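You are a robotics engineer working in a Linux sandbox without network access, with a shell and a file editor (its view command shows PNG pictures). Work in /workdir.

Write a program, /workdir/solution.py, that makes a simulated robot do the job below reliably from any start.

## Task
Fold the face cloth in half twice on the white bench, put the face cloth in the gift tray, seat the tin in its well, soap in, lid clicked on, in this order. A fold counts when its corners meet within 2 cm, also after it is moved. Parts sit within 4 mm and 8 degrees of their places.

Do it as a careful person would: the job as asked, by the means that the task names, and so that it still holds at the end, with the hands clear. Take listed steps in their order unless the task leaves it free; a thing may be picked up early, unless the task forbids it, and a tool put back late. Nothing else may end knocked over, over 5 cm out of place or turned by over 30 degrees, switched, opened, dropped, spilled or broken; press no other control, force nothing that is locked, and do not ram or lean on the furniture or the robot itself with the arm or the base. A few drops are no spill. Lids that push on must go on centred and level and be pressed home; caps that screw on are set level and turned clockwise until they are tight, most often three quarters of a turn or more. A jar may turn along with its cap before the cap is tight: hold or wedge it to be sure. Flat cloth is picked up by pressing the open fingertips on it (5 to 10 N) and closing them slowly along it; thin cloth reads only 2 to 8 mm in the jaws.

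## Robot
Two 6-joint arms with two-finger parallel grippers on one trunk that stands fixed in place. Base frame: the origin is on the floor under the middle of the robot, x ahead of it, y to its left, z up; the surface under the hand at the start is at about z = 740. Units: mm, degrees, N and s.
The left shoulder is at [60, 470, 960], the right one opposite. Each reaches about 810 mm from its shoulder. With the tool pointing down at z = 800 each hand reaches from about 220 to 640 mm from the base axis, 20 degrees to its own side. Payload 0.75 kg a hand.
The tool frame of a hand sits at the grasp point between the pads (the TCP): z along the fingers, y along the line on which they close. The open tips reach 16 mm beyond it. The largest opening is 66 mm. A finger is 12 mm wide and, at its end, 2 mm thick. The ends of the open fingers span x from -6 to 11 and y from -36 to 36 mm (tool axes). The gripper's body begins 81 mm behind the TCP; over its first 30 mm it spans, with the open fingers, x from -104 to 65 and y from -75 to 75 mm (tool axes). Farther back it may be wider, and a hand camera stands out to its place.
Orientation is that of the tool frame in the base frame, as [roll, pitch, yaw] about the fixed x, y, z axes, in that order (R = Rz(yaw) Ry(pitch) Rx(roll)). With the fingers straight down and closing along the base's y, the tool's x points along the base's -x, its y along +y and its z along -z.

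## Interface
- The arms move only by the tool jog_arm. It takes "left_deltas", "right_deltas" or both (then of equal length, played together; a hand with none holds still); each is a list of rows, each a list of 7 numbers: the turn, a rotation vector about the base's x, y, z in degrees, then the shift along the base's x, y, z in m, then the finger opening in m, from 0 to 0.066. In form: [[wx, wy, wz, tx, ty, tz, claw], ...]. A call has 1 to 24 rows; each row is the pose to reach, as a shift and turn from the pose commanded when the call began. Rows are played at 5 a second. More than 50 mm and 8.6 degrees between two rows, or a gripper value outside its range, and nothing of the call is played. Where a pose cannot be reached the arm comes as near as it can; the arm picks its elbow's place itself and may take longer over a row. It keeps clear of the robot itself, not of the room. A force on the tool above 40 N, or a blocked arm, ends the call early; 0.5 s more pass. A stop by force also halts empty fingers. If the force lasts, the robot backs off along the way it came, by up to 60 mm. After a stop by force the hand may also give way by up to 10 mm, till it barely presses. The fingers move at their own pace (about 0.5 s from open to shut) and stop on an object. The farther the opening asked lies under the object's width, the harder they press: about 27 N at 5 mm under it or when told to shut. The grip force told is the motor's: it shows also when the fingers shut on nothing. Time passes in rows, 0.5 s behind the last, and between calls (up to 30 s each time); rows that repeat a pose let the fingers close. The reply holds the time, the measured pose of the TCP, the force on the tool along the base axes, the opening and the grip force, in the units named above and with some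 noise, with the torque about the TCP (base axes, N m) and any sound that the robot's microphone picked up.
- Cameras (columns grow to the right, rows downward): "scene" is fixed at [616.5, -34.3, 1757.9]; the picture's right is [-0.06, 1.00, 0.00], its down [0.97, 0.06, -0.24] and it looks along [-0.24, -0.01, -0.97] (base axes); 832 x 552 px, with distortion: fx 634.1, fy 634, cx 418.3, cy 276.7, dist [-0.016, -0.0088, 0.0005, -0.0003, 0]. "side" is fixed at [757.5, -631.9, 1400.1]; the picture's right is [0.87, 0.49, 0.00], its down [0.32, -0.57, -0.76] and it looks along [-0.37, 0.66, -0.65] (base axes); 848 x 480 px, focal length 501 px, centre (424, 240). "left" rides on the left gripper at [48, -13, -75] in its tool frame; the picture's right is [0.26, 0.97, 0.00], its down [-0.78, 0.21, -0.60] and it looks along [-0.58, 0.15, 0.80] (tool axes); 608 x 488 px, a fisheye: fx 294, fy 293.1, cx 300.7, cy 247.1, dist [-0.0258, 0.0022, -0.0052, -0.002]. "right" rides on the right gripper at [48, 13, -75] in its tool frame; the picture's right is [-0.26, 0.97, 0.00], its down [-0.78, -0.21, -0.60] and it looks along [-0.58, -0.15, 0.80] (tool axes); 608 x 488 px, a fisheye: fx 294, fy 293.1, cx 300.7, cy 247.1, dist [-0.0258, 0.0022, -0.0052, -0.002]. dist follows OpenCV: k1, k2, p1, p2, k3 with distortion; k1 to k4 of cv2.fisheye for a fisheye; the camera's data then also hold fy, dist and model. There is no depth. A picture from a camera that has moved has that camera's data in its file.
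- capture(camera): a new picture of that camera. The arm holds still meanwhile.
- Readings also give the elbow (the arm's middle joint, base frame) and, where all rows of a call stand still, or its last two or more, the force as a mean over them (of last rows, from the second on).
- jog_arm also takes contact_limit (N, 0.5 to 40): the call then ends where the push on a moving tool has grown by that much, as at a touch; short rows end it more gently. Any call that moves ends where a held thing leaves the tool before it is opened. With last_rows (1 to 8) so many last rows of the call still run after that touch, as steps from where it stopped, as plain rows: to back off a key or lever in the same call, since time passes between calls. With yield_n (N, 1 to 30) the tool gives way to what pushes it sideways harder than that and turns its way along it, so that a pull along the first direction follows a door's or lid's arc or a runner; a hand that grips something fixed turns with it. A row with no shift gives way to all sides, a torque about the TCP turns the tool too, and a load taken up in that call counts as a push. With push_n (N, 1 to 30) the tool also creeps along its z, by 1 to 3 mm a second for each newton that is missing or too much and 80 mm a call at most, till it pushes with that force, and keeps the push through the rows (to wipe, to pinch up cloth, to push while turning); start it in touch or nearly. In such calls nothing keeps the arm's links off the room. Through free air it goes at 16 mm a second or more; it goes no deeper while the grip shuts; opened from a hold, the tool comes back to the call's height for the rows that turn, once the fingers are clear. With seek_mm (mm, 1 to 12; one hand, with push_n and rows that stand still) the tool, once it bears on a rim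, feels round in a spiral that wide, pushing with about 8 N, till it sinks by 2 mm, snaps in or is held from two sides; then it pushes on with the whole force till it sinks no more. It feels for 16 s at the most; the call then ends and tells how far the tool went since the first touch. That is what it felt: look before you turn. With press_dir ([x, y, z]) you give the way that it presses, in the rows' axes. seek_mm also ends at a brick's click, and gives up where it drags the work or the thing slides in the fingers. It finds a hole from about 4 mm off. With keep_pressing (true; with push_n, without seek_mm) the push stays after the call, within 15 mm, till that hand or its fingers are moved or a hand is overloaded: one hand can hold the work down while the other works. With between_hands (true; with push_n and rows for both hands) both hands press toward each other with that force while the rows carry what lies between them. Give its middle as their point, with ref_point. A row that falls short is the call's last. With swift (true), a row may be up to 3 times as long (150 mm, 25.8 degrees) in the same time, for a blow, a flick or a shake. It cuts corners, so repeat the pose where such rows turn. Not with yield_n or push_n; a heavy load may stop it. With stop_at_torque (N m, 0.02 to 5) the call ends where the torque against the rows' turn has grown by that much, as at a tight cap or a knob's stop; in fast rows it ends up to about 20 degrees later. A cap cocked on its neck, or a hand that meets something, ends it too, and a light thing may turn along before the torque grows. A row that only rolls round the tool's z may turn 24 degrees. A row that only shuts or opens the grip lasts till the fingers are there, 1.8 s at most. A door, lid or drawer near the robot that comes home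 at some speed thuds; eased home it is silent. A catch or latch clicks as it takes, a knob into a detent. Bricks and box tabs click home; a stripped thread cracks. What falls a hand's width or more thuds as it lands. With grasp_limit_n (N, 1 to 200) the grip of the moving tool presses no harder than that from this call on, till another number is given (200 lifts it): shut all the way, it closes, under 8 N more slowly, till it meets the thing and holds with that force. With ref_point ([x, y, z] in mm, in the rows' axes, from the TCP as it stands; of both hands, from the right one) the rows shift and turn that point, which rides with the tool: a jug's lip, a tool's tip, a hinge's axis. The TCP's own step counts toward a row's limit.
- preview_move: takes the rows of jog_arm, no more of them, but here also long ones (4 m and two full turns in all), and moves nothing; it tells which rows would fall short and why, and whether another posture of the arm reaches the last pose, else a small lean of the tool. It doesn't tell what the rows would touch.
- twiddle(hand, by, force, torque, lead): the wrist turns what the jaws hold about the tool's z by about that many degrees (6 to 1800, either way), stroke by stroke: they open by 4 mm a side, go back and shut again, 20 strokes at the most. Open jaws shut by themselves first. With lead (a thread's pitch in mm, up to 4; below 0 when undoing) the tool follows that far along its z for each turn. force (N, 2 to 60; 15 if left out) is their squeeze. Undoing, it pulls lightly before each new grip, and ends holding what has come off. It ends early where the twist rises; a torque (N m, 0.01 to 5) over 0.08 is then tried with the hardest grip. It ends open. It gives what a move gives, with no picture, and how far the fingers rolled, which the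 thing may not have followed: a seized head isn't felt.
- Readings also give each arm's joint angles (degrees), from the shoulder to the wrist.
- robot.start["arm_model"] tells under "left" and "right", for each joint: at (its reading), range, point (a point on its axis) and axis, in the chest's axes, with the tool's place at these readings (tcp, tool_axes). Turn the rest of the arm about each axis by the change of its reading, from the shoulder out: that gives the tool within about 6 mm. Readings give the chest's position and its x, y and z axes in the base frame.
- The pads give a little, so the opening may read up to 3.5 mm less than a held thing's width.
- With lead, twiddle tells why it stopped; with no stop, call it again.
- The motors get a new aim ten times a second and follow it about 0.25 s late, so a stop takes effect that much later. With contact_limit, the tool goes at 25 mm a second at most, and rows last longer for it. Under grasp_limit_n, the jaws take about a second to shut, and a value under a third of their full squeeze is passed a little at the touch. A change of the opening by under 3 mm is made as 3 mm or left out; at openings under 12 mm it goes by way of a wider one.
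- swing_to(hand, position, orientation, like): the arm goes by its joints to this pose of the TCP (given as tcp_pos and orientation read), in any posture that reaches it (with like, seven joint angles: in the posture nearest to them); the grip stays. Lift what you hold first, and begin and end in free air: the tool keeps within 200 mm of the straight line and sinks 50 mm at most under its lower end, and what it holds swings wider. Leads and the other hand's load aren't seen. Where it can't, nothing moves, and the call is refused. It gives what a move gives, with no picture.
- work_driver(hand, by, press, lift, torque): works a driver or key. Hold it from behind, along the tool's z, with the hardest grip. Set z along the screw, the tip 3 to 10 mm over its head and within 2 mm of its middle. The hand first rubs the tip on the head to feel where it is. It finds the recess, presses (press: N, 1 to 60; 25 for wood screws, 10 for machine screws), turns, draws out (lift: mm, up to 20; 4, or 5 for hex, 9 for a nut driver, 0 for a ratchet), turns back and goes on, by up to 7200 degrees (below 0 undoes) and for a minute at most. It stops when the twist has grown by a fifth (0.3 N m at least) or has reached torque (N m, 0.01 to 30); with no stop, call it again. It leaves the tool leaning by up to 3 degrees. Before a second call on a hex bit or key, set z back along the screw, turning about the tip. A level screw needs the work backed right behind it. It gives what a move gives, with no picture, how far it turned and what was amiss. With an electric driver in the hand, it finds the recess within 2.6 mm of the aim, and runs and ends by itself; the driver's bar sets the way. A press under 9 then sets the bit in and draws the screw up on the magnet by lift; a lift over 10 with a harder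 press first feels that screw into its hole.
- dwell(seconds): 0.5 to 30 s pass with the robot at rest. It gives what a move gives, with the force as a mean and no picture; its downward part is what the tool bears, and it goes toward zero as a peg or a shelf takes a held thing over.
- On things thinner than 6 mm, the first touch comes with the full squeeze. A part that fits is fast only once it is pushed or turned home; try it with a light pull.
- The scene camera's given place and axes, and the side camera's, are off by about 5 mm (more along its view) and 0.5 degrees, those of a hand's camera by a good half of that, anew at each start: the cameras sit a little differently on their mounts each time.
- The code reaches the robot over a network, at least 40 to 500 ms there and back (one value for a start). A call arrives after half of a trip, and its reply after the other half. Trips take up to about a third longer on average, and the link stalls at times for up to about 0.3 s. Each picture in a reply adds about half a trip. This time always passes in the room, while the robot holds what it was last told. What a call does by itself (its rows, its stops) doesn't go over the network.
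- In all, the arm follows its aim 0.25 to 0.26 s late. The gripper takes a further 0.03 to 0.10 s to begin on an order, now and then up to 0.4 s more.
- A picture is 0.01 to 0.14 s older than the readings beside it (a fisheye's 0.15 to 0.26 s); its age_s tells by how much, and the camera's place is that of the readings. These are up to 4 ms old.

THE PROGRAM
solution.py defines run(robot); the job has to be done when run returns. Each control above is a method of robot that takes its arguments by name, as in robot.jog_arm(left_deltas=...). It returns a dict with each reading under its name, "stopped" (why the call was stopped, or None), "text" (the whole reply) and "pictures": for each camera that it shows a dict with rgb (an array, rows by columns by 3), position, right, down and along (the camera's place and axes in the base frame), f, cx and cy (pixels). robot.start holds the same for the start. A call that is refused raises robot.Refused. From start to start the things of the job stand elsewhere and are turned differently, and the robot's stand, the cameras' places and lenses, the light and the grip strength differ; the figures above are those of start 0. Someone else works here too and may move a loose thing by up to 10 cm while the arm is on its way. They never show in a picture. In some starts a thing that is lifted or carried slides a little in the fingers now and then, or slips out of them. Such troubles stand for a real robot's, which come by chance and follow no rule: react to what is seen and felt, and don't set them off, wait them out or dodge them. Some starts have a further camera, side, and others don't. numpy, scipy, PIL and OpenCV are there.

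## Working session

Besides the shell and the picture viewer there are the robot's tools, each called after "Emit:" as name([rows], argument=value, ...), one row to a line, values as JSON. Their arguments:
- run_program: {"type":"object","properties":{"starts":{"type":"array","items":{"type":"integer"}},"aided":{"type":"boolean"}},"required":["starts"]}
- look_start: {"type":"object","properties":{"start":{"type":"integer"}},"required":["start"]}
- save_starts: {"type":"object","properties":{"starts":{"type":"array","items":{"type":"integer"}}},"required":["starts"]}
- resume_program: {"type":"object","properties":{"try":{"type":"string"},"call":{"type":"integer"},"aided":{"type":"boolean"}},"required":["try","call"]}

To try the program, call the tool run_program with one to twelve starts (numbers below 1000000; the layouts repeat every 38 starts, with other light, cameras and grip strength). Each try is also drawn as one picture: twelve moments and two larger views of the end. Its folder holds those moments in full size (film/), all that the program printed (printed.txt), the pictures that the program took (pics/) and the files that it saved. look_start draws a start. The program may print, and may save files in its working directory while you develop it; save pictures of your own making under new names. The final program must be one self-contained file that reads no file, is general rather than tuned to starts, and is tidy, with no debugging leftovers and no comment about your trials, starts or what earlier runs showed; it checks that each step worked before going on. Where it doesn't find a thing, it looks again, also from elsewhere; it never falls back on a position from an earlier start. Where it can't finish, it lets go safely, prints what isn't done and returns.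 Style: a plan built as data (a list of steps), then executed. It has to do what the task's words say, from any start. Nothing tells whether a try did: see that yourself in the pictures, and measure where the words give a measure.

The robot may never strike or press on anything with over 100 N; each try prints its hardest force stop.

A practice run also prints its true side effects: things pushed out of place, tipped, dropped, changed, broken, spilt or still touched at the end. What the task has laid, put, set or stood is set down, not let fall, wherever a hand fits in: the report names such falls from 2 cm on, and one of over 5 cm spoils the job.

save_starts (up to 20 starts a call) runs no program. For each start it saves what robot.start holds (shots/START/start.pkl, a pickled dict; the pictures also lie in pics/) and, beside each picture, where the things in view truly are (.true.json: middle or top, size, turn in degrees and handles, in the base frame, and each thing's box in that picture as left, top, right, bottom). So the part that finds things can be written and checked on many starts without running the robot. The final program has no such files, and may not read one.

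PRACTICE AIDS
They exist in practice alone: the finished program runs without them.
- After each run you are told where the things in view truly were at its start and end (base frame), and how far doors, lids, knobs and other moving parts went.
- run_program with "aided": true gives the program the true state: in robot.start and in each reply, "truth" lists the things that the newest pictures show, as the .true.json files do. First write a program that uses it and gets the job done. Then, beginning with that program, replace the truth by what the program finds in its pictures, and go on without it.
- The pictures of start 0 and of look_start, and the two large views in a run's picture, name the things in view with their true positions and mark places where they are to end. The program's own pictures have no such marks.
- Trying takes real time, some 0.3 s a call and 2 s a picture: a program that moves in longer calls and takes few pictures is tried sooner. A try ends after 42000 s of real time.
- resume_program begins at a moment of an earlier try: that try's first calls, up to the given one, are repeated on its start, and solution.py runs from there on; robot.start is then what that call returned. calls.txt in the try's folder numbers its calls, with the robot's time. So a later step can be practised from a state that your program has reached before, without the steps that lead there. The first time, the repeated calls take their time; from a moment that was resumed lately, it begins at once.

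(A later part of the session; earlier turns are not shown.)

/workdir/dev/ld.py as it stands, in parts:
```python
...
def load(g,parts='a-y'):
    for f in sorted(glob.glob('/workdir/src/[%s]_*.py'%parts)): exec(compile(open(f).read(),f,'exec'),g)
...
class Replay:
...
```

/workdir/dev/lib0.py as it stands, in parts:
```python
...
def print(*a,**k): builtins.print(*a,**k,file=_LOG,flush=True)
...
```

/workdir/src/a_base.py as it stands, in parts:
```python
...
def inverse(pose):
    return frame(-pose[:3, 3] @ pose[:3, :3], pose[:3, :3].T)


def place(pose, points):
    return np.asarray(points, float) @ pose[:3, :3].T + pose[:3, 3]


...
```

Emit:
run_program(starts=[2052,2053,2054,2059,2060,2069,2070,2072,2073,2081,2087,2089], aided=true)

```text
start 2052: the program ran to its end; ended at 168 s after 80 calls; force stops 0; side effects: none; picture: runs/046_start2052/film.png
truly, at the start (base frame, mm): face cloth middle [528.0, -172.0, 743.0], its own corners [[333.0, -66.0, 743.0], [420.0, -355.0, 743.0], [712.0, -274.0, 743.0], [626.0, 15.0, 743.0]], 100% lying open; white bench top [680.0, 190.0, 740.0], turned -90.0 degrees; gift tray top [572.0, 247.0, 745.0], turned -95.0 degrees; gift tray middle [569.0, 210.0, 754.0], turned -95.0 degrees; soap tin middle [330.0, 313.0, 760.0], turned -129.0 degrees; round soap middle [366.0, 205.0, 758.0], turned 90.0 degrees; soap tin lid middle [318.0, 130.0, 752.0], turned -172.0 degrees; tin board middle [366.0, 205.0, 743.0], turned -90.0 degrees; folded yellow t-shirt middle [504.0, 556.0, 775.0], turned -89.0 degrees
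truly, at the end (base frame, mm): face cloth middle [574.0, 250.0, 760.0], its own corners [[525.0, 333.0, 752.0], [522.0, 334.0, 757.0], [538.0, 335.0, 769.0], [524.0, 324.0, 748.0]], 26% lying open; white bench top [680.0, 190.0, 740.0], turned -90.0 degrees; gift tray top [572.0, 249.0, 745.0], turned -95.0 degrees; gift tray middle [568.0, 211.0, 754.0], turned -95.0 degrees; soap tin middle [330.0, 313.0, 760.0], turned -129.0 degrees; round soap middle [366.0, 205.0, 758.0], turned 90.0 degrees; soap tin lid middle [318.0, 130.0, 752.0], turned -172.0 degrees; folded yellow t-shirt middle [504.0, 556.0, 775.0], turned -89.0 degrees; folded yellow t-shirt middle [521.0, 561.0, 755.0], turned -91.0 degrees; shirt board middle [510.0, 560.0, 743.0], turned -90.0 degrees; tin board middle [366.0, 205.0, 743.0], turned -90.0 degrees
f15 c17

start 2053: the program ran to its end; ended at 135 s after 81 calls; force stops 0; side effects: none; picture: runs/046_start2053/film.png
truly, at the start (base frame, mm): face cloth middle [504.0, -229.0, 743.0], its own corners [[309.0, -124.0, 743.0], [397.0, -413.0, 743.0], [689.0, -330.0, 743.0], [601.0, -41.0, 743.0]], 100% lying open; white bench top [630.0, 140.0, 740.0], turned -90.0 degrees; gift tray top [532.0, 207.0, 745.0], turned -90.0 degrees; gift tray middle [532.0, 170.0, 754.0], turned -90.0 degrees; soap tin middle [289.0, 269.0, 760.0], turned 101.0 degrees; round soap middle [316.0, 155.0, 758.0], turned 90.0 degrees; soap tin lid middle [293.0, 33.0, 752.0], turned 10.0 degrees; tin board middle [316.0, 155.0, 743.0], turned -90.0 degrees; folded yellow t-shirt middle [453.0, 506.0, 775.0], turned -89.0 degrees; folded yellow t-shirt middle [470.0, 511.0, 755.0], turned -91.0 degrees; shirt board middle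 [460.0, 510.0, 743.0], turned -90.0 degrees
truly, at the end (base frame, mm): face cloth middle [531.0, 202.0, 760.0], its own corners [[469.0, 283.0, 754.0], [469.0, 276.0, 763.0], [483.0, 278.0, 769.0], [473.0, 277.0, 748.0]], 26% lying open; white bench top [630.0, 140.0, 740.0], turned -90.0 degrees; gift tray top [531.0, 207.0, 745.0], turned -90.0 degrees; gift tray middle [532.0, 170.0, 754.0], turned -90.0 degrees; soap tin middle [289.0, 269.0, 760.0], turned 101.0 degrees; round soap middle [316.0, 155.0, 758.0], turned 90.0 degrees; soap tin lid middle [293.0, 33.0, 752.0], turned 10.0 degrees; folded yellow t-shirt middle [453.0, 506.0, 775.0], turned -89.0 degrees; folded yellow t-shirt middle [470.0, 511.0, 755.0], turned -91.0 degrees; shirt board middle [460.0, 510.0, 743.0], turned -90.0 degrees; tin board middle [316.0, 155.0, 743.0], turned -90.0 degrees
f16 c14

start 2054: the program ran to its end; ended at 151 s after 87 calls; force stops 0; side effects: none; picture: runs/046_start2054/film.png
truly, at the start (base frame, mm): face cloth middle [535.0, -55.0, 743.0], its own corners [[354.0, 73.0, 743.0], [406.0, -224.0, 743.0], [706.0, -178.0, 743.0], [654.0, 119.0, 743.0]], 100% lying open; white bench top [680.0, 290.0, 740.0], turned -90.0 degrees; gift tray top [560.0, 337.0, 745.0], turned -95.0 degrees; gift tray middle [557.0, 300.0, 754.0], turned -95.0 degrees; soap tin middle [366.0, 395.0, 760.0], turned 90.0 degrees; round soap middle [366.0, 305.0, 758.0], turned 90.0 degrees; soap tin lid middle [340.0, 192.0, 752.0], turned 126.0 degrees; tin board middle [366.0, 305.0, 743.0], turned -90.0 degrees
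truly, at the end (base frame, mm): face cloth middle [563.0, 339.0, 760.0], its own corners [[500.0, 417.0, 764.0], [505.0, 415.0, 768.0], [511.0, 415.0, 774.0], [518.0, 400.0, 747.0]], 26% lying open; white bench top [680.0, 290.0, 740.0], turned -90.0 degrees; gift tray top [560.0, 337.0, 745.0], turned -95.0 degrees; gift tray middle [557.0, 300.0, 754.0], turned -95.0 degrees; soap tin middle [366.0, 395.0, 760.0], turned 90.0 degrees; round soap middle [366.0, 305.0, 758.0], turned 90.0 degrees; soap tin lid middle [340.0, 192.0, 752.0], turned 126.0 degrees; tin board middle [366.0, 305.0, 743.0], turned -90.0 degrees; folded yellow t-shirt middle [504.0, 656.0, 775.0], turned -89.0 degrees; folded yellow t-shirt middle [521.0, 661.0, 755.0], turned -91.0 degrees; shirt board middle [510.0, 660.0, 743.0], turned -90.0 degrees
f11 c24

start 2059: the program ran to its end; ended at 170 s after 86 calls; force stops 0; side effects: none; picture: runs/046_start2059/film.png
truly, at the start (base frame, mm): face cloth middle [561.0, -174.0, 743.0], its own corners [[403.0, -19.0, 743.0], [406.0, -321.0, 743.0], [710.0, -323.0, 743.0], [706.0, -21.0, 743.0]], 100% lying open; white bench top [680.0, 190.0, 740.0], turned -90.0 degrees; gift tray top [570.0, 228.0, 745.0], turned -99.0 degrees; gift tray middle [564.0, 191.0, 754.0], turned -99.0 degrees; soap tin middle [363.0, 273.0, 760.0], turned 89.0 degrees; round soap middle [361.0, 183.0, 758.0], turned 89.0 degrees; soap tin lid middle [316.0, 55.0, 750.0], turned -169.0 degrees; tin board middle [361.0, 183.0, 743.0], turned -91.0 degrees
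truly, at the end (base frame, mm): face cloth middle [567.0, 225.0, 761.0], its own corners [[519.0, 313.0, 751.0], [516.0, 305.0, 761.0], [531.0, 306.0, 770.0], [527.0, 304.0, 748.0]], 26% lying open; white bench top [680.0, 190.0, 740.0], turned -90.0 degrees; gift tray top [569.0, 230.0, 745.0], turned -100.0 degrees; gift tray middle [563.0, 193.0, 754.0], turned -100.0 degrees; soap tin middle [363.0, 273.0, 760.0], turned 89.0 degrees; round soap middle [361.0, 183.0, 758.0], turned 89.0 degrees; soap tin lid middle [316.0, 55.0, 750.0], turned -169.0 degrees; folded yellow t-shirt middle [504.0, 556.0, 775.0], turned -89.0 degrees; folded yellow t-shirt middle [521.0, 561.0, 755.0], turned -91.0 degrees; shirt board middle [510.0, 560.0, 743.0], turned -90.0 degrees; tin board middle [361.0, 183.0, 743.0], turned -91.0 degrees
f15 c15

start 2060: the program ran to its end; ended at 132 s after 86 calls; force stops 0; side effects: none; picture: runs/046_start2060/film.png
truly, at the start (base frame, mm): face cloth middle [515.0, -216.0, 743.0], its own corners [[352.0, -65.0, 743.0], [365.0, -367.0, 743.0], [668.0, -361.0, 743.0], [656.0, -59.0, 743.0]], 100% lying open; white bench top [680.0, 190.0, 740.0], turned -90.0 degrees; gift tray top [564.0, 229.0, 745.0], turned -83.0 degrees; gift tray middle [569.0, 191.0, 754.0], turned -83.0 degrees; soap tin middle [286.0, 289.0, 756.0], turned -81.0 degrees; round soap middle [351.0, 195.0, 758.0], turned 90.0 degrees; soap tin lid middle [317.0, 109.0, 752.0], turned -119.0 degrees; tin board middle [351.0, 195.0, 743.0], turned -90.0 degrees
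truly, at the end (base frame, mm): face cloth middle [563.0, 223.0, 761.0], its own corners [[494.0, 294.0, 748.0], [499.0, 299.0, 754.0], [515.0, 305.0, 766.0], [495.0, 278.0, 748.0]], 26% lying open; white bench top [680.0, 190.0, 740.0], turned -90.0 degrees; gift tray top [564.0, 229.0, 745.0], turned -83.0 degrees; gift tray middle [568.0, 192.0, 754.0], turned -83.0 degrees; soap tin middle [286.0, 289.0, 756.0], turned -81.0 degrees; round soap middle [351.0, 195.0, 758.0], turned 90.0 degrees; soap tin lid middle [317.0, 109.0, 752.0], turned -119.0 degrees; folded yellow t-shirt middle [504.0, 556.0, 775.0], turned -89.0 degrees; folded yellow t-shirt middle [521.0, 561.0, 755.0], turned -91.0 degrees; shirt board middle [510.0, 560.0, 743.0], turned -90.0 degrees; tin board middle [351.0, 195.0, 743.0], turned -90.0 degrees
f26 c33

start 2069: the program ran to its end; ended at 167 s after 88 calls; force stops 0; side effects: none; picture: runs/046_start2069/film.png
truly, at the start (base frame, mm): face cloth middle [486.0, -247.0, 743.0], its own corners [[281.0, -164.0, 743.0], [400.0, -442.0, 743.0], [681.0, -328.0, 743.0], [562.0, -51.0, 743.0]], 100% lying open; white bench top [630.0, 140.0, 740.0], turned -90.0 degrees; gift tray top [530.0, 194.0, 745.0], turned -90.0 degrees; gift tray middle [530.0, 156.0, 754.0], turned -90.0 degrees; soap tin middle [291.0, 289.0, 760.0], turned -168.0 degrees; round soap middle [316.0, 155.0, 758.0], turned 90.0 degrees; soap tin lid middle [300.0, 79.0, 752.0], turned -33.0 degrees; tin board middle [316.0, 155.0, 743.0], turned -90.0 degrees; folded yellow t-shirt middle [453.0, 506.0, 775.0], turned -89.0 degrees; folded yellow t-shirt middle [470.0, 511.0, 755.0], turned -91.0 degrees; shirt board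 middle [460.0, 510.0, 743.0], turned -90.0 degrees
truly, at the end (base frame, mm): face cloth middle [533.0, 186.0, 761.0], its own corners [[474.0, 253.0, 748.0], [467.0, 256.0, 751.0], [479.0, 257.0, 769.0], [483.0, 238.0, 748.0]], 25% lying open; white bench top [630.0, 140.0, 740.0], turned -90.0 degrees; gift tray top [530.0, 195.0, 745.0], turned -91.0 degrees; gift tray middle [529.0, 157.0, 754.0], turned -91.0 degrees; soap tin middle [291.0, 289.0, 760.0], turned -168.0 degrees; round soap middle [316.0, 155.0, 758.0], turned 90.0 degrees; soap tin lid middle [300.0, 79.0, 752.0], turned -33.0 degrees; folded yellow t-shirt middle [453.0, 506.0, 775.0], turned -89.0 degrees; folded yellow t-shirt middle [470.0, 511.0, 755.0], turned -91.0 degrees; shirt board middle [460.0, 510.0, 743.0], turned -90.0 degrees; tin board middle [316.0, 155.0, 743.0], turned -90.0 degrees
f17 c24

start 2070: the program ran to its end; ended at 152 s after 88 calls; force stops 0; side effects: none; picture: runs/046_start2070/film.png
truly, at the start (base frame, mm): face cloth middle [524.0, -122.0, 743.0], its own corners [[344.0, 7.0, 743.0], [394.0, -291.0, 743.0], [694.0, -246.0, 743.0], [644.0, 51.0, 743.0]], 100% lying open; white bench top [730.0, 290.0, 740.0], turned -90.0 degrees; gift tray top [631.0, 326.0, 745.0], turned -85.0 degrees; gift tray middle [634.0, 289.0, 754.0], turned -85.0 degrees; soap tin middle [392.0, 443.0, 760.0], turned 78.0 degrees; round soap middle [410.0, 316.0, 758.0], turned 91.0 degrees; soap tin lid middle [388.0, 181.0, 751.0], turned 86.0 degrees; tin board middle [410.0, 316.0, 743.0], turned -89.0 degrees
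truly, at the end (base frame, mm): face cloth middle [637.0, 328.0, 761.0], its own corners [[564.0, 389.0, 755.0], [563.0, 390.0, 765.0], [571.0, 395.0, 774.0], [583.0, 377.0, 747.0]], 25% lying open; white bench top [730.0, 290.0, 740.0], turned -90.0 degrees; gift tray top [630.0, 327.0, 745.0], turned -85.0 degrees; gift tray middle [633.0, 290.0, 754.0], turned -85.0 degrees; soap tin middle [392.0, 443.0, 760.0], turned 78.0 degrees; round soap middle [410.0, 316.0, 758.0], turned 91.0 degrees; soap tin lid middle [388.0, 181.0, 751.0], turned 86.0 degrees; tin board middle [410.0, 316.0, 743.0], turned -89.0 degrees; folded yellow t-shirt middle [554.0, 656.0, 775.0], turned -89.0 degrees; folded yellow t-shirt middle [571.0, 661.0, 755.0], turned -91.0 degrees; shirt board middle [560.0, 660.0, 743.0], turned -90.0 degrees
f11 c23

start 2072: the program ran to its end; ended at 175 s after 97 calls; force stops 0; side effects: none; picture: runs/046_start2072/film.png
truly, at the start (base frame, mm): face cloth middle [559.0, -143.0, 743.0], its own corners [[406.0, 17.0, 743.0], [400.0, -285.0, 743.0], [703.0, -296.0, 743.0], [709.0, 5.0, 743.0]], 100% lying open; white bench top [680.0, 190.0, 740.0], turned -90.0 degrees; gift tray top [574.0, 228.0, 745.0], turned -74.0 degrees; gift tray middle [584.0, 192.0, 754.0], turned -74.0 degrees; soap tin middle [312.0, 326.0, 759.0], turned -169.0 degrees; round soap middle [355.0, 215.0, 758.0], turned 87.0 degrees; soap tin lid middle [351.0, 126.0, 752.0], turned 87.0 degrees; tin board middle [355.0, 215.0, 743.0], turned -93.0 degrees; folded yellow t-shirt middle [504.0, 556.0, 775.0], turned -89.0 degrees
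truly, at the end (base frame, mm): face cloth middle [576.0, 236.0, 759.0], its own corners [[492.0, 291.0, 761.0], [497.0, 296.0, 764.0], [507.0, 297.0, 773.0], [513.0, 278.0, 747.0]], 27% lying open; white bench top [680.0, 190.0, 740.0], turned -90.0 degrees; gift tray top [572.0, 230.0, 745.0], turned -74.0 degrees; gift tray middle [582.0, 194.0, 754.0], turned -74.0 degrees; soap tin middle [312.0, 326.0, 759.0], turned -169.0 degrees; round soap middle [355.0, 215.0, 758.0], turned 87.0 degrees; soap tin lid middle [351.0, 126.0, 752.0], turned 87.0 degrees; folded yellow t-shirt middle [504.0, 556.0, 775.0], turned -89.0 degrees; folded yellow t-shirt middle [521.0, 561.0, 755.0], turned -91.0 degrees; shirt board middle [510.0, 560.0, 743.0], turned -90.0 degrees; tin board middle [355.0, 215.0, 743.0], turned -93.0 degrees
f15 c24

start 2073: the program ran to its end; ended at 147 s after 87 calls; force stops 0; side effects: none; picture: runs/046_start2073/film.png
truly, at the start (base frame, mm): face cloth middle [504.0, -21.0, 743.0], its own corners [[371.0, 157.0, 743.0], [328.0, -142.0, 743.0], [628.0, -191.0, 743.0], [671.0, 108.0, 743.0]], 100% lying open; white bench top [680.0, 340.0, 740.0], turned -90.0 degrees; gift tray top [582.0, 378.0, 745.0], turned -105.0 degrees; gift tray middle [573.0, 342.0, 754.0], turned -105.0 degrees; soap tin middle [313.0, 426.0, 759.0], turned -143.0 degrees; round soap middle [361.0, 349.0, 758.0], turned 91.0 degrees; soap tin lid middle [307.0, 266.0, 751.0], turned -110.0 degrees; tin board middle [361.0, 349.0, 743.0], turned -89.0 degrees; folded yellow t-shirt middle [504.0, 706.0, 775.0], turned -89.0 degrees; folded yellow t-shirt middle [521.0, 711.0, 755.0], turned -91.0 degrees; shirt board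 middle [510.0, 710.0, 743.0], turned -90.0 degrees
truly, at the end (base frame, mm): face cloth middle [585.0, 376.0, 761.0], its own corners [[537.0, 454.0, 753.0], [531.0, 451.0, 759.0], [542.0, 452.0, 769.0], [542.0, 451.0, 748.0]], 27% lying open; white bench top [680.0, 340.0, 740.0], turned -90.0 degrees; gift tray top [582.0, 378.0, 745.0], turned -105.0 degrees; gift tray middle [573.0, 342.0, 754.0], turned -105.0 degrees; soap tin middle [313.0, 426.0, 759.0], turned -143.0 degrees; round soap middle [361.0, 349.0, 758.0], turned 91.0 degrees; soap tin lid middle [307.0, 266.0, 751.0], turned -110.0 degrees; tin board middle [361.0, 349.0, 743.0], turned -89.0 degrees; folded yellow t-shirt middle [504.0, 706.0, 775.0], turned -89.0 degrees; folded yellow t-shirt middle [521.0, 711.0, 755.0], turned -91.0 degrees; shirt board middle [510.0, 710.0, 743.0], turned -90.0 degrees
f15 c11

start 2081: the program ran to its end; ended at 173 s after 94 calls; force stops 0; side effects: none; picture: runs/046_start2081/film.png
truly, at the start (base frame, mm): face cloth middle [501.0, -223.0, 743.0], its own corners [[307.0, -115.0, 743.0], [392.0, -406.0, 743.0], [685.0, -326.0, 743.0], [600.0, -36.0, 743.0]], 100% lying open; white bench top [680.0, 190.0, 740.0], turned -90.0 degrees; gift tray top [571.0, 241.0, 745.0], turned -98.0 degrees; gift tray middle [566.0, 204.0, 754.0], turned -98.0 degrees; soap tin middle [301.0, 266.0, 758.0], turned -138.0 degrees; round soap middle [350.0, 175.0, 758.0], turned 86.0 degrees; soap tin lid middle [343.0, 86.0, 752.0], turned 86.0 degrees; tin board middle [350.0, 175.0, 743.0], turned -94.0 degrees; folded yellow t-shirt middle [503.0, 556.0, 775.0], turned -89.0 degrees; folded yellow t-shirt middle [520.0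, 561.0, 755.0], turned -91.0 degrees; shirt board middle [510.0, 560.0, 743.0], turned -90.0 degrees
truly, at the end (base frame, mm): face cloth middle [564.0, 239.0, 760.0], its own corners [[517.0, 320.0, 752.0], [516.0, 320.0, 758.0], [529.0, 321.0, 768.0], [522.0, 311.0, 748.0]], 26% lying open; white bench top [680.0, 190.0, 740.0], turned -90.0 degrees; gift tray top [570.0, 242.0, 745.0], turned -98.0 degrees; gift tray middle [565.0, 205.0, 754.0], turned -98.0 degrees; soap tin middle [301.0, 266.0, 758.0], turned -138.0 degrees; round soap middle [350.0, 175.0, 758.0], turned 86.0 degrees; soap tin lid middle [343.0, 86.0, 752.0], turned 86.0 degrees; folded yellow t-shirt middle [503.0, 556.0, 775.0], turned -89.0 degrees; folded yellow t-shirt middle [520.0, 561.0, 755.0], turned -91.0 degrees; shirt board middle [510.0, 560.0, 743.0], turned -90.0 degrees; tin board middle [350.0, 175.0, 743.0], turned -94.0 degrees
f13 c13

start 2087: the program ran to its end; ended at 149 s after 83 calls; force stops 0; side effects: none; picture: runs/046_start2087/film.png
truly, at the start (base frame, mm): face cloth middle [539.0, -171.0, 743.0], its own corners [[342.0, -70.0, 743.0], [435.0, -357.0, 743.0], [726.0, -268.0, 743.0], [632.0, 19.0, 743.0]], 100% lying open; white bench top [730.0, 240.0, 740.0], turned -90.0 degrees; gift tray top [606.0, 284.0, 745.0], turned -92.0 degrees; gift tray middle [605.0, 247.0, 754.0], turned -92.0 degrees; soap tin middle [355.0, 372.0, 757.0], turned -97.0 degrees; round soap middle [416.0, 255.0, 758.0], turned 90.0 degrees; soap tin lid middle [380.0, 107.0, 750.0], turned -104.0 degrees; tin board middle [416.0, 255.0, 743.0], turned -90.0 degrees; folded yellow t-shirt middle [553.0, 606.0, 775.0], turned -89.0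 degrees; folded yellow t-shirt middle [570.0, 611.0, 755.0], turned -91.0 degrees; shirt board middle [560.0, 610.0, 743.0], turned -90.0 degrees
truly, at the end (base frame, mm): face cloth middle [609.0, 283.0, 760.0], its own corners [[553.0, 360.0, 761.0], [550.0, 360.0, 769.0], [560.0, 362.0, 775.0], [564.0, 344.0, 747.0]], 26% lying open; white bench top [730.0, 240.0, 740.0], turned -90.0 degrees; gift tray top [605.0, 287.0, 745.0], turned -92.0 degrees; gift tray middle [604.0, 249.0, 754.0], turned -92.0 degrees; soap tin middle [355.0, 372.0, 757.0], turned -97.0 degrees; round soap middle [416.0, 255.0, 758.0], turned 90.0 degrees; soap tin lid middle [380.0, 107.0, 750.0], turned -104.0 degrees; folded yellow t-shirt middle [553.0, 606.0, 775.0], turned -89.0 degrees; folded yellow t-shirt middle [570.0, 611.0, 755.0], turned -91.0 degrees; tin board middle [416.0, 255.0, 743.0], turned -90.0 degrees; shirt board middle [560.0, 610.0, 743.0], turned -90.0 degrees
f10 c21

start 2089: the program ran to its end; ended at 138 s after 83 calls; force stops 0; side effects: none; picture: runs/046_start2089/film.png
truly, at the start (base frame, mm): face cloth middle [532.0, -252.0, 743.0], its own corners [[369.0, -102.0, 743.0], [382.0, -403.0, 743.0], [686.0, -396.0, 743.0], [672.0, -94.0, 743.0]], 100% lying open; white bench top [680.0, 140.0, 740.0], turned -90.0 degrees; gift tray top [575.0, 181.0, 745.0], turned -97.0 degrees; gift tray middle [571.0, 144.0, 754.0], turned -97.0 degrees; soap tin middle [346.0, 227.0, 760.0], turned 19.0 degrees; round soap middle [366.0, 155.0, 758.0], turned 90.0 degrees; soap tin lid middle [333.0, 16.0, 750.0], turned 111.0 degrees; tin board middle [366.0, 155.0, 743.0], turned -90.0 degrees; folded yellow t-shirt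 middle [503.0, 506.0, 775.0], turned -89.0 degrees; folded yellow t-shirt middle [520.0, 511.0, 755.0], turned -91.0 degrees; shirt board middle [510.0, 510.0, 743.0], turned -90.0 degrees
truly, at the end (base frame, mm): face cloth middle [573.0, 181.0, 761.0], its own corners [[521.0, 266.0, 753.0], [520.0, 259.0, 762.0], [533.0, 258.0, 772.0], [525.0, 259.0, 748.0]], 26% lying open; white bench top [680.0, 140.0, 740.0], turned -90.0 degrees; gift tray top [574.0, 185.0, 745.0], turned -96.0 degrees; gift tray middle [570.0, 147.0, 754.0], turned -96.0 degrees; soap tin middle [346.0, 227.0, 760.0], turned 19.0 degrees; round soap middle [366.0, 155.0, 758.0], turned 90.0 degrees; soap tin lid middle [333.0, 16.0, 750.0], turned 111.0 degrees; folded yellow t-shirt middle [503.0, 506.0, 775.0], turned -89.0 degrees; folded yellow t-shirt middle [520.0, 511.0, 755.0], turned -91.0 degrees; shirt board middle [510.0, 510.0, 743.0], turned -90.0 degrees; tin board middle [366.0, 155.0, 743.0], turned -90.0 degrees
f16 c14
```

```bash
cd /workdir; python3 dev/t68.py 046; python3 dev/t88.py 046 | cut -c1-150; grep -h lean runs/046_*/out.txt | tr '\n' ';'
```

```text
[] |st|lo z touch,down,open|w|before c3 c0 c1 (xy rel c2)|dx 3 0 1|dy 3 0 1|mean|z|spread
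|2052.0|  1  15   2|  9   9| -4 -10 -10  -6  -9 -12|  8   6   3| -7  -7  -2|  7   1|  3   7  12  24| 15  18
|2053.0|  4  16   3| 10   9|-10  -7 -13 -10  -5 -13|  6   1  -1| -2   0   0| 11  -9|  3   9  18  24| 16  15
|2054.0|  1  16   3|  9   9| -4   3 -11  -4  -3  -5| 21   4   1| -3  -5   0| 13  -8|  2  19  23  29| 11  25
|2059.0|  1  15   3|  9   9| -9  -2 -14  -7  -7 -10| 10   3   2| -3  -2  -4| 12  -8|  3   6  16  25| 16  15
|2060.0|  3  16   3|  9   8| -4 -26 -10 -17  -7 -15| 13   5   2| -6  -6  -1| 11  -7|  3   3   9  21| 26  34
|2069.0|  1  17   3|  9   8|-10   5 -17   6 -13  -3| 29  18   7|-12 -12  -8| 26 -15|  3   3   6  24| 18  24
|2070.0|  1  14   2|  9   9| -1   6  -7   0  -2  -5| 22   8   1| -8  -9  -4| 18  -8|  2  10  20  29| 11  24
|2072.0|  3  17   3| 10   9| -4  -4 -12 -10  -9  -5| 21   5   2| -6  -5  -2|  5   1|  2  16  19  28| 15  25
|2073.0|  1  17   2|  9   9| -9   7 -12   1  -9  -9| 10   9   7| -7  -5  -2| 16 -16|  3   8  14  24| 16  11
|2081.0|  4  15   3| 10   9| -9  -5 -10  -9  -7 -10| 15   6   2| -5  -3  -2|  9 -10|  3   7  13  23| 13  13
|2087.0|  0  17   3|  9   9| -4  -6  -9  -5  -5  -9| 22   7   2|  0  -2  -1| 14  -3|  2  16  24  30| 10  21
|2089.0|  1  16   3| 10   9|-10   1 -16  -4  -8  -8|  6   3   1| -8  -3  -4|  9  -7|  3   8  17  27| 16  14
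12
fold2    tips -267.4 -412.5 217.7 sd  40.2  24.0   2.8 w 50.0
     c3   0.5   2.2   3.0  sd   2.0   4.6   0.0  | vs c2 delta   0.0   0.0 sd   0.0   0.0 | tool -95.9 -471.7 227.9
     c0  -4.9   0.4   9.0  sd   1.5   2.3   0.4  | vs c2 delta   0.0   0.0 sd   0.0   0.0 | tool -95.9 -472.1 221.9
     c1   0.1  -3.3  15.0  sd   1.9   2.6   0.5  | vs c2 delta   0.0   0.0 sd   0.0   0.0 | tool -91.4 -471.6 216.5
     c2   6.6   5.1  22.0  sd   2.3   4.9   1.0  | vs c2 delta   0.0   0.0 sd   0.0   0.0 | tool -95.0 -487.1 208.5
touch3   tips  20.1   1.9   8.8 sd   1.3   1.2   1.1 w 65.8
     c3   2.5   4.2   3.0  sd   2.2   4.9   0.0  | vs c2 delta  -2.5   1.2 sd   0.8   1.2 | tool   3.9  18.2  18.1
     c0  -1.9   1.4  10.5  sd   1.5   2.9   1.4  | vs c2 delta  -2.1   1.2 sd   0.6   0.9 | tool   4.1  21.8   9.9
     c1   3.1  -2.4  16.5  sd   2.6   2.3   1.0  | vs c2 delta  -1.8   1.3 sd   0.6   0.7 | tool   7.4  15.1   4.6
     c2  10.2   4.0  25.0  sd   2.3   3.8   1.2  | vs c2 delta   0.0   0.0 sd   0.0   0.0 | tool  -0.2   5.5  -1.1
under3   tips  42.3  -1.0   9.1 sd   1.9   0.8   1.0 w 23.0
     c3  -9.0   2.1   4.0  sd   1.8   5.5   1.4  | vs c2 delta   8.9   3.2 sd   2.9   2.5 | tool   2.6  10.3  15.8
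     c0 -13.7  -0.6  12.5  sd   3.5   3.8   5.9  | vs c2 delta   8.7   2.8 sd   4.6   2.5 | tool   3.0   9.6   4.9
     c1 -18.8  -4.6  35.0  sd   2.4   2.2   8.4  | vs c2 delta  -0.5   2.6 sd   5.4   1.9 | tool   5.9   3.9 -17.0
     c2 -11.0   1.4  41.0  sd   2.9   4.9   3.7  | vs c2 delta   0.0   0.0 sd   0.0   0.0 | tool  -1.6  -9.3 -17.0
pinch3   tips  45.1  -0.7   9.8 sd   1.7   1.0   1.4 w 9.4
     c3  -3.5   2.4   7.0  sd   1.5   5.6   1.2  | vs c2 delta  18.0   3.0 sd   2.3   2.5 | tool   3.1   4.1  16.3
     c0  -8.7  -0.8  16.0  sd   4.4   4.0   5.1  | vs c2 delta  17.0   2.5 sd   4.0   2.3 | tool   3.5   3.4   5.2
     c1 -19.6  -4.9  34.0  sd   3.8   2.9   6.7  | vs c2 delta   4.2   2.4 sd   5.5   1.8 | tool   6.0   3.3 -16.4
     c2 -15.6   1.2  39.0  sd   1.7   5.0   3.2  | vs c2 delta   0.0   0.0 sd   0.0   0.0 | tool  -1.2  -3.5 -16.7
lift3    tips  71.4  -1.6  46.0 sd   1.7   1.0   2.1 w 9.1
     c3  -4.3   2.5  45.0  sd   1.5   5.8   2.5  | vs c2 delta  17.4   2.2 sd   2.5   2.4 | tool   2.8   4.2  15.8
     c0  -9.3  -0.8  53.5  sd   4.0   4.0   6.2  | vs c2 delta  16.6   2.0 sd   3.9   2.2 | tool   3.2   3.4   4.6
     c1 -19.7  -4.2  71.0  sd   4.0   3.1   7.7  | vs c2 delta   3.8   2.3 sd   5.6   1.4 | tool   5.8   3.7 -17.2
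     c2 -15.3   2.1  75.5  sd   1.4   5.0   4.0  | vs c2 delta   0.0   0.0 sd   0.0   0.0 | tool  -1.5  -3.0 -16.4
hang3    tips 164.2  16.3 216.2 sd   2.0   1.6   1.6 w 9.1
     c3  -4.9   4.4 215.5  sd   1.9   6.0   3.3  | vs c2 delta  20.3   9.9 sd   2.7   2.4 | tool   2.0   5.0  15.8
     c0 -11.6  -1.6 222.5  sd   4.6   4.6   5.2  | vs c2 delta  18.4   7.4 sd   4.3   2.8 | tool   2.8   4.6   4.3
     c1 -23.0  -9.1 238.5  sd   4.7   4.0   7.0  | vs c2 delta   4.9   4.4 sd   6.3   3.0 | tool   5.5   3.9 -17.0
     c2 -18.9  -5.3 243.0  sd   1.2   5.3   2.5  | vs c2 delta   0.0   0.0 sd   0.0   0.0 | tool  -2.3  -2.5 -16.2
down3    tips  43.4  -4.3  19.0 sd   1.3   1.3   1.0 w 9.0
     c3  -3.5  -0.2  16.5  sd   0.9   5.3   2.2  | vs c2 delta  15.8  -2.9 sd   2.6   2.2 | tool   5.7   3.7  15.6
     c0  -8.2  -3.6  26.5  sd   3.4   2.8   5.9  | vs c2 delta  15.1  -3.0 sd   3.7   1.8 | tool   8.3   2.9   5.3
     c1 -16.1  -4.3  44.0  sd   3.8   2.3   6.9  | vs c2 delta   3.4  -0.5 sd   5.6   1.3 | tool   7.1   3.4 -14.9
     c2 -12.7   5.3  46.5  sd   1.6   4.0   3.1  | vs c2 delta   0.0   0.0 sd   0.0   0.0 | tool  -2.4  -3.2 -14.0
open3    tips  39.9  -3.8  19.6 sd   1.6   1.1   0.3 w 65.9
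     c3 -20.0  -1.1   3.0  sd   8.4   5.5   0.9  | vs c2 delta  15.2  -5.0 sd   6.7   2.8 | tool   6.9  25.7  20.8
     c0 -30.7  -7.1  15.0  sd   5.3   4.6   5.1  | vs c2 delta   7.5  -5.0 sd   3.5   3.4 | tool  11.1  29.8   4.3
     c1 -30.9  -7.7  20.5  sd   4.6   7.0   5.2  | vs c2 delta   2.4  -2.1 sd   2.2   2.2 | tool  10.4  25.3  -0.9
     c2 -26.9   3.0  26.5  sd   4.3   7.5   3.1  | vs c2 delta   0.0   0.0 sd   0.0   0.0 | tool   0.4  19.0  -3.6
carried  tips  12.8   2.7 136.7 sd   0.9   0.9   0.9 w 66.0
     c3  19.1  -6.3   3.0  sd   9.1   5.7   0.5  | vs c2 delta  15.2  -5.5 sd   7.4   3.0 | tool  23.4  61.2 133.8
     c0   5.4 -11.3   8.0  sd   6.4   4.6   4.9  | vs c2 delta   6.2  -4.9 sd   4.0   3.3 | tool  25.3  70.8 122.4
     c1   8.1 -12.0  16.5  sd   5.2   6.7   5.2  | vs c2 delta   2.6  -2.6 sd   2.3   2.2 | tool  30.5  61.8 115.4
     c2  11.7  -1.1  24.5  sd   4.6   7.2   2.7  | vs c2 delta   0.0   0.0 sd   0.0   0.0 | tool  18.0  55.2 111.4
lean 1 overhang 3.1497049247574296;lean 18 overhang 4.366997808123358;lean 0 overhang 2.324726766977605;lean 7 overhang 2.450267707062622;lean 4 overhang 2.606091849794737;lean 20 overhang 3.1824905647409594;lean 10 overhang 1.106969593587479;lean 3 overhang 2.1395181767003493;lean 1 overhang 5.894435523499581;lean 15 overhang 2.844767323683712;lean 10 overhang 1.2461343292468854;lean 18 overhang 1.593383885699751;
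```

```bash
cd /workdir; python3 dev/t88.py 045 | cut -c1-150 | tail -20; cat dev/pm.py
```

```text
hang3    tips 161.6   0.5 222.9 sd   3.2  28.1   2.3 w 9.1
     c3  -3.9   3.3 221.0  sd   1.4   2.3   2.8  | vs c2 delta  18.1   3.3 sd   2.0   6.4 | tool   2.8   4.5  15.3
     c0  -9.3  -6.0 228.0  sd   4.9   3.2   6.8  | vs c2 delta  15.2   1.8 sd   3.6   6.1 | tool   9.1   4.6   5.4
     c1 -20.0 -11.8 237.5  sd   5.3   5.7  10.8  | vs c2 delta   5.5   1.6 sd   5.8   4.0 | tool  12.8   4.4 -12.3
     c2 -21.0  -6.3 254.0  sd   3.1   6.3   3.9  | vs c2 delta   0.0   0.0 sd   0.0   0.0 | tool   6.1  -3.0 -20.5
down3    tips  46.3  -5.9  20.3 sd   1.5   2.0   1.7 w 9.1
     c3  -3.9   2.6  18.0  sd   1.3   2.2   1.9  | vs c2 delta  16.7  -1.6 sd   2.5   3.9 | tool   3.0   4.3  15.4
     c0  -8.5  -3.7  26.0  sd   4.7   2.9   6.6  | vs c2 delta  14.2  -2.0 sd   3.8   4.0 | tool   9.0   3.9   6.2
     c1 -18.5  -7.8  37.5  sd   4.9   5.1   9.7  | vs c2 delta   4.8  -0.8 sd   5.6   2.8 | tool  12.9   4.1 -11.2
     c2 -18.3  -3.0  52.0  sd   1.9   3.8   3.0  | vs c2 delta   0.0   0.0 sd   0.0   0.0 | tool   6.7  -3.3 -20.5
open3    tips  45.3 -10.6  21.7 sd   2.6   2.3   0.9 w 66.0
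     c3 -25.4   2.9   5.0  sd   1.7   4.4   1.7  | vs c2 delta  12.8  -2.5 sd   3.4   7.9 | tool   2.6  30.5  16.4
     c0 -32.3  -4.3  14.5  sd   6.0   5.5   7.6  | vs c2 delta   7.5  -2.2 sd   3.7   9.1 | tool   9.5  30.6   4.1
     c1 -40.2  -8.7  26.0  sd   3.0   9.5  10.5  | vs c2 delta   2.0  -0.8 sd   2.8   3.1 | tool  13.3  30.1  -9.2
     c2 -35.9  -1.9  39.0  sd   2.9  10.4   5.9  | vs c2 delta   0.0   0.0 sd   0.0   0.0 | tool   5.2  20.5 -18.5
carried  tips  11.9  -0.3 135.7 sd   2.2   2.7   1.4 w 66.0
     c3  13.9  -7.2   3.0  sd   6.6   6.1   0.0  | vs c2 delta  10.1  -1.7 sd   3.5   5.9 | tool  24.1  66.8 129.5
     c0   0.1 -13.1   5.5  sd   8.2   7.1   3.1  | vs c2 delta   2.4  -0.7 sd   4.2   5.4 | tool  30.1  74.7 120.4
     c1   4.2 -19.2  13.0  sd   5.4   9.9   6.4  | vs c2 delta   4.6  -0.9 sd   3.8   2.1 | tool  34.1  69.2 116.5
     c2   4.5 -13.7  24.0  sd   3.1   9.9   4.4  | vs c2 delta   0.0   0.0 sd   0.0   0.0 | tool  27.3  62.4 106.6
# pm.py cols width run:tag[:cam] ...   montage of the pictures taken at probes
from ld import *
import cv2
ims=[]
for a in sys.argv[3:]:
    run,tag,*cam=a.split(':'); R=Replay(run); pr=R.d['extra']['probe']
    for t in tag.split(','):
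      for p in [p for p in pr if p[0]==t.rstrip('+')][:None if t[-1]=='+' else 1]:
        n=p[1]; got=[]
        while n>0 and R.log[n-1][0]=='capture': got.insert(0,n); n-=1
        for n in got:
            c=R.log[n-1][1]['camera']
            if cam and c not in cam[0].split(','): continue
            im=R.rgb(n,c)
            if c in('scene','side'):
                G={}; load(G,'ab'); pic=R.reply(n)['pictures'][c]; v=G['View'](pic,G['stated_pose'](pic)); q=v.project(p[2].mean(0)).astype(int); r=110 if c=='side' else 130
                im=np.pad(im,((r,r),(r,r),(0,0)))[q[1]+r//5:q[1]+2*r-r//5,q[0]:q[0]+2*r]; im=cv2.resize(im,(608,488),interpolation=cv2.INTER_CUBIC)
            else: im=cv2.resize(im[20:380,80:528],(608,488))
            im=np.clip(255*(im/255.)**.8,0,255).astype(np.uint8)
            cv2.putText(im,'%s %s %s'%(run.split('start')[1],t,c),(5,22),0,.8,(255,0,0),2); ims.append(im)
grid(ims,int(sys.argv[1]),int(sys.argv[2]))
```

```bash
cd /workdir; python3 dev/pm.py 3 400 046_start2054:down3,open3,carried 046_start2070:down3,open3,carried 046_start2053:down3,open3,carried
cat > dev/t93.py <<'EOF'
from ld import *
load(globals())
I=lambda a:' '.join('%3d'%round(x) for x in np.ravel(a))
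for r in sys.argv[1:]:
  for run in sorted(glob.glob('runs/%s_*'%r)):
    R=Replay(run[5:]); pr=R.d['extra']['probe']; g={}
    for p in pr:
        if p[5] is not None and p[0] in('fold2','down3'): K=p[5]
        if p[0] in('fold2','pinch3','down3','open3','carried') and p[0] not in g:
            w=p[4]['left']; lo=place(inverse(K)@p[8]['left'],(3.5,w/2,16)); g[p[0]]=(place(inverse(K),p[2]),lo,p[1])
    F=[e[2]['left_force'] for e in R.log[g['down3'][2]:g['carried'][2]] if 'left_force' in e[2]]
    print(run[-4:],'c3',I(g['fold2'][0][3,:2]),'|down lo',I(g['down3'][1]),'c3-lo',I(g['down3'][0][3]-g['down3'][1]),'|open lo',I(g['open3'][1]),'c3',I(g['open3'][0][3]),'c0',I(g['open3'][0][0]),'c2',I(g['open3'][0][2]),'|end c3',I(g['carried'][0][3]),'c2',I(g['carried'][0][2]),'F',I(F[0]))
EOF
python3 dev/t93.py 046 045
```

```text
2052 c3   2  -2 |down lo  40  -2  16 c3-lo   0  -3   1 |open lo   9  -6   3 c3  11  -9   5 c0   5  -5  15 c2   8   8  26 |end c3  10 -10   3 c2   6   8  24 F   8  -1  -5
2053 c3  -4   2 |down lo  39  -3  17 c3-lo   2  -7   1 |open lo   6  -6   4 c3  10 -15   4 c0   4 -15  15 c2  14  -6  24 |end c3  10 -15   3 c2  14  -6  24 F   6  -3  -5
2054 c3   0   6 |down lo  39  -4  17 c3-lo   0   1   3 |open lo  10 -10   4 c3  25 -10   2 c0   3 -19  22 c2  10 -10  31 |end c3  25 -10   2 c2   8 -10  29 F   5   0  -5
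2059 c3  -1   7 |down lo  38  -5  16 c3-lo   2  -1  -1 |open lo   8  -9   4 c3  14 -11   3 c0   6 -16  14 c2  13  -8  25 |end c3  13 -12   3 c2  13  -8  25 F   6  -2  -5
2060 c3   3 -10 |down lo  40  -1  17 c3-lo  -1 -17  -1 |open lo   7  -6   4 c3  18 -24   3 c0   7 -16  11 c2   9   8  22 |end c3  18 -24   3 c2   9   8  21 F   2  -2  -4
2069 c3   1   2 |down lo  38   0  18 c3-lo   0  -5   2 |open lo   7  -4   4 c3  37 -18   3 c0  21 -19   3 c2  20 -12  25 |end c3  37 -18   3 c2  19 -12  24 F   6  -4  -3
2070 c3   2   7 |down lo  38  -2  15 c3-lo   2   4  -3 |open lo   8  -5   3 c3  31  -8   2 c0  11 -17  10 c2  10  -9  30 |end c3  31  -8   2 c2   9  -7  29 F   5  -1  -4
2072 c3   1   1 |down lo  41  -1  18 c3-lo   0   1   1 |open lo   8  -4   4 c3  22  -5   2 c0  -1 -10  23 c2   5   5  31 |end c3  22  -5   2 c2   4   5  28 F   3  -2  -5
2073 c3  -2   6 |down lo  42  -3  18 c3-lo   0   1   1 |open lo  15  -8   3 c3  22 -19   3 c0  16 -23  11 c2  21 -18  27 |end c3  19 -18   3 c2  18 -17  24 F   9   1  -2
2081 c3  -2  -1 |down lo  42  -2  16 c3-lo   2  -4   0 |open lo  12  -7   4 c3  16 -17   3 c0   9 -17  15 c2  10  -5  25 |end c3  16 -17   3 c2  10  -6  23 F   5  -1  -5
2087 c3   1   1 |down lo  40  -1  18 c3-lo   0  -5  -2 |open lo  10  -7   4 c3  28  -6   2 c0   8  -8  16 c2  10  -1  30 |end c3  28  -6   2 c2  10  -1  30 F   4   0  -3
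2089 c3   1   6 |down lo  39  -4  17 c3-lo   1  -1  -1 |open lo   9  -7   4 c3  13  -9   3 c0   6 -13  15 c2  14  -5  31 |end c3   8 -13   3 c2  13  -6  27 F   4  -3  -4
2035 c3   0   4 |down lo  42  -4  16 c3-lo   0   2   2 |open lo  17  -7   2 c3  18  -5   5 c0  13 -11  13 c2   6 -10  39 |end c3  11  -4   3 c2   1 -12  23 F   5  -5  -4
2036 c3   0   4 |down lo  42  -2  18 c3-lo  -1   0   0 |open lo  18  -9   3 c3  15  -6  10 c0   3 -16  26 c2  14  -2  48 |end c3  -2   3   3 c2   4   1  37 F  -4   2  -1
2037 c3   0   4 |down lo  47  -4  19 c3-lo   1   3  -1 |open lo  26 -10   4 c3  28  -7   4 c0  23 -15  12 c2  15 -34  37 |end c3  20 -14   3 c2   6 -32  21 F   9 -11  -2
2038 c3   0   4 |down lo  45  -5  17 c3-lo   2   3   0 |open lo  20  -7   4 c3  23  -5   5 c0  17 -16  14 c2  11 -12  46 |end c3  15  -9   3 c2   4 -16  24 F  -3   2  -2
2040 c3   0   4 |down lo  42  -4  19 c3-lo   0   5   1 |open lo  20 -10   2 c3  23 -14   3 c0  16  -9  12 c2  14 -26  39 |end c3  23 -16   3 c2   5 -25  21 F  -3   0  -1
2042 c3   0   2 |down lo  44  -7  17 c3-lo   3   1   1 |open lo  18 -11   3 c3  22  -6   5 c0   8  -8  24 c2  12  -9  36 |end c3  15  -1   3 c2  11  -8  29 F   6  -6  -5
2044 c3   0   4 |down lo  43   0  20 c3-lo  -2   2   1 |open lo  17  -4   5 c3  17  -3   6 c0   0 -14  27 c2   9 -20  34 |end c3   9  -7   3 c2   7 -19  28 F  -3   2  -1
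2045 c3   0   4 |down lo  42  -4  19 c3-lo  -1   0   2 |open lo  18 -10   3 c3  19  -9   6 c0  -3 -11  33 c2   5  -9  39 |end c3   3  -6   3 c2   2  -9  24 F   0   0  -2
2046 c3   0   2 |down lo  43  -5  14 c3-lo  -1  -1   1 |open lo  15  -8   3 c3  17 -20   3 c0   9 -28   6 c2   8 -23  24 |end c3  17 -20   3 c2   8 -23  24 F   1  -1  -2
2047 c3   0   4 |down lo  45   1  15 c3-lo   0  -4   0 |open lo  19  -3   4 c3  21  -8   6 c0  15 -12  13 c2   5 -13  37 |end c3  15  -8   3 c2   2 -15  22 F  11 -11  -4
2048 c3   0   3 |down lo  45  -4  18 c3-lo   0   1  -1 |open lo  20  -9   5 c3  23  -9   5 c0  15 -14  16 c2  13   4  42 |end c3  13  -6   3 c2   6   4  28 F  -5   2  -1
2050 c3   0   3 |down lo  42  -3  18 c3-lo   1   0   0 |open lo  17  -7   3 c3  20  -8   5 c0  12 -16  15 c2   7  -7  43 |end c3  12 -11   3 c2   0 -11  22 F   7  -8  -4
```

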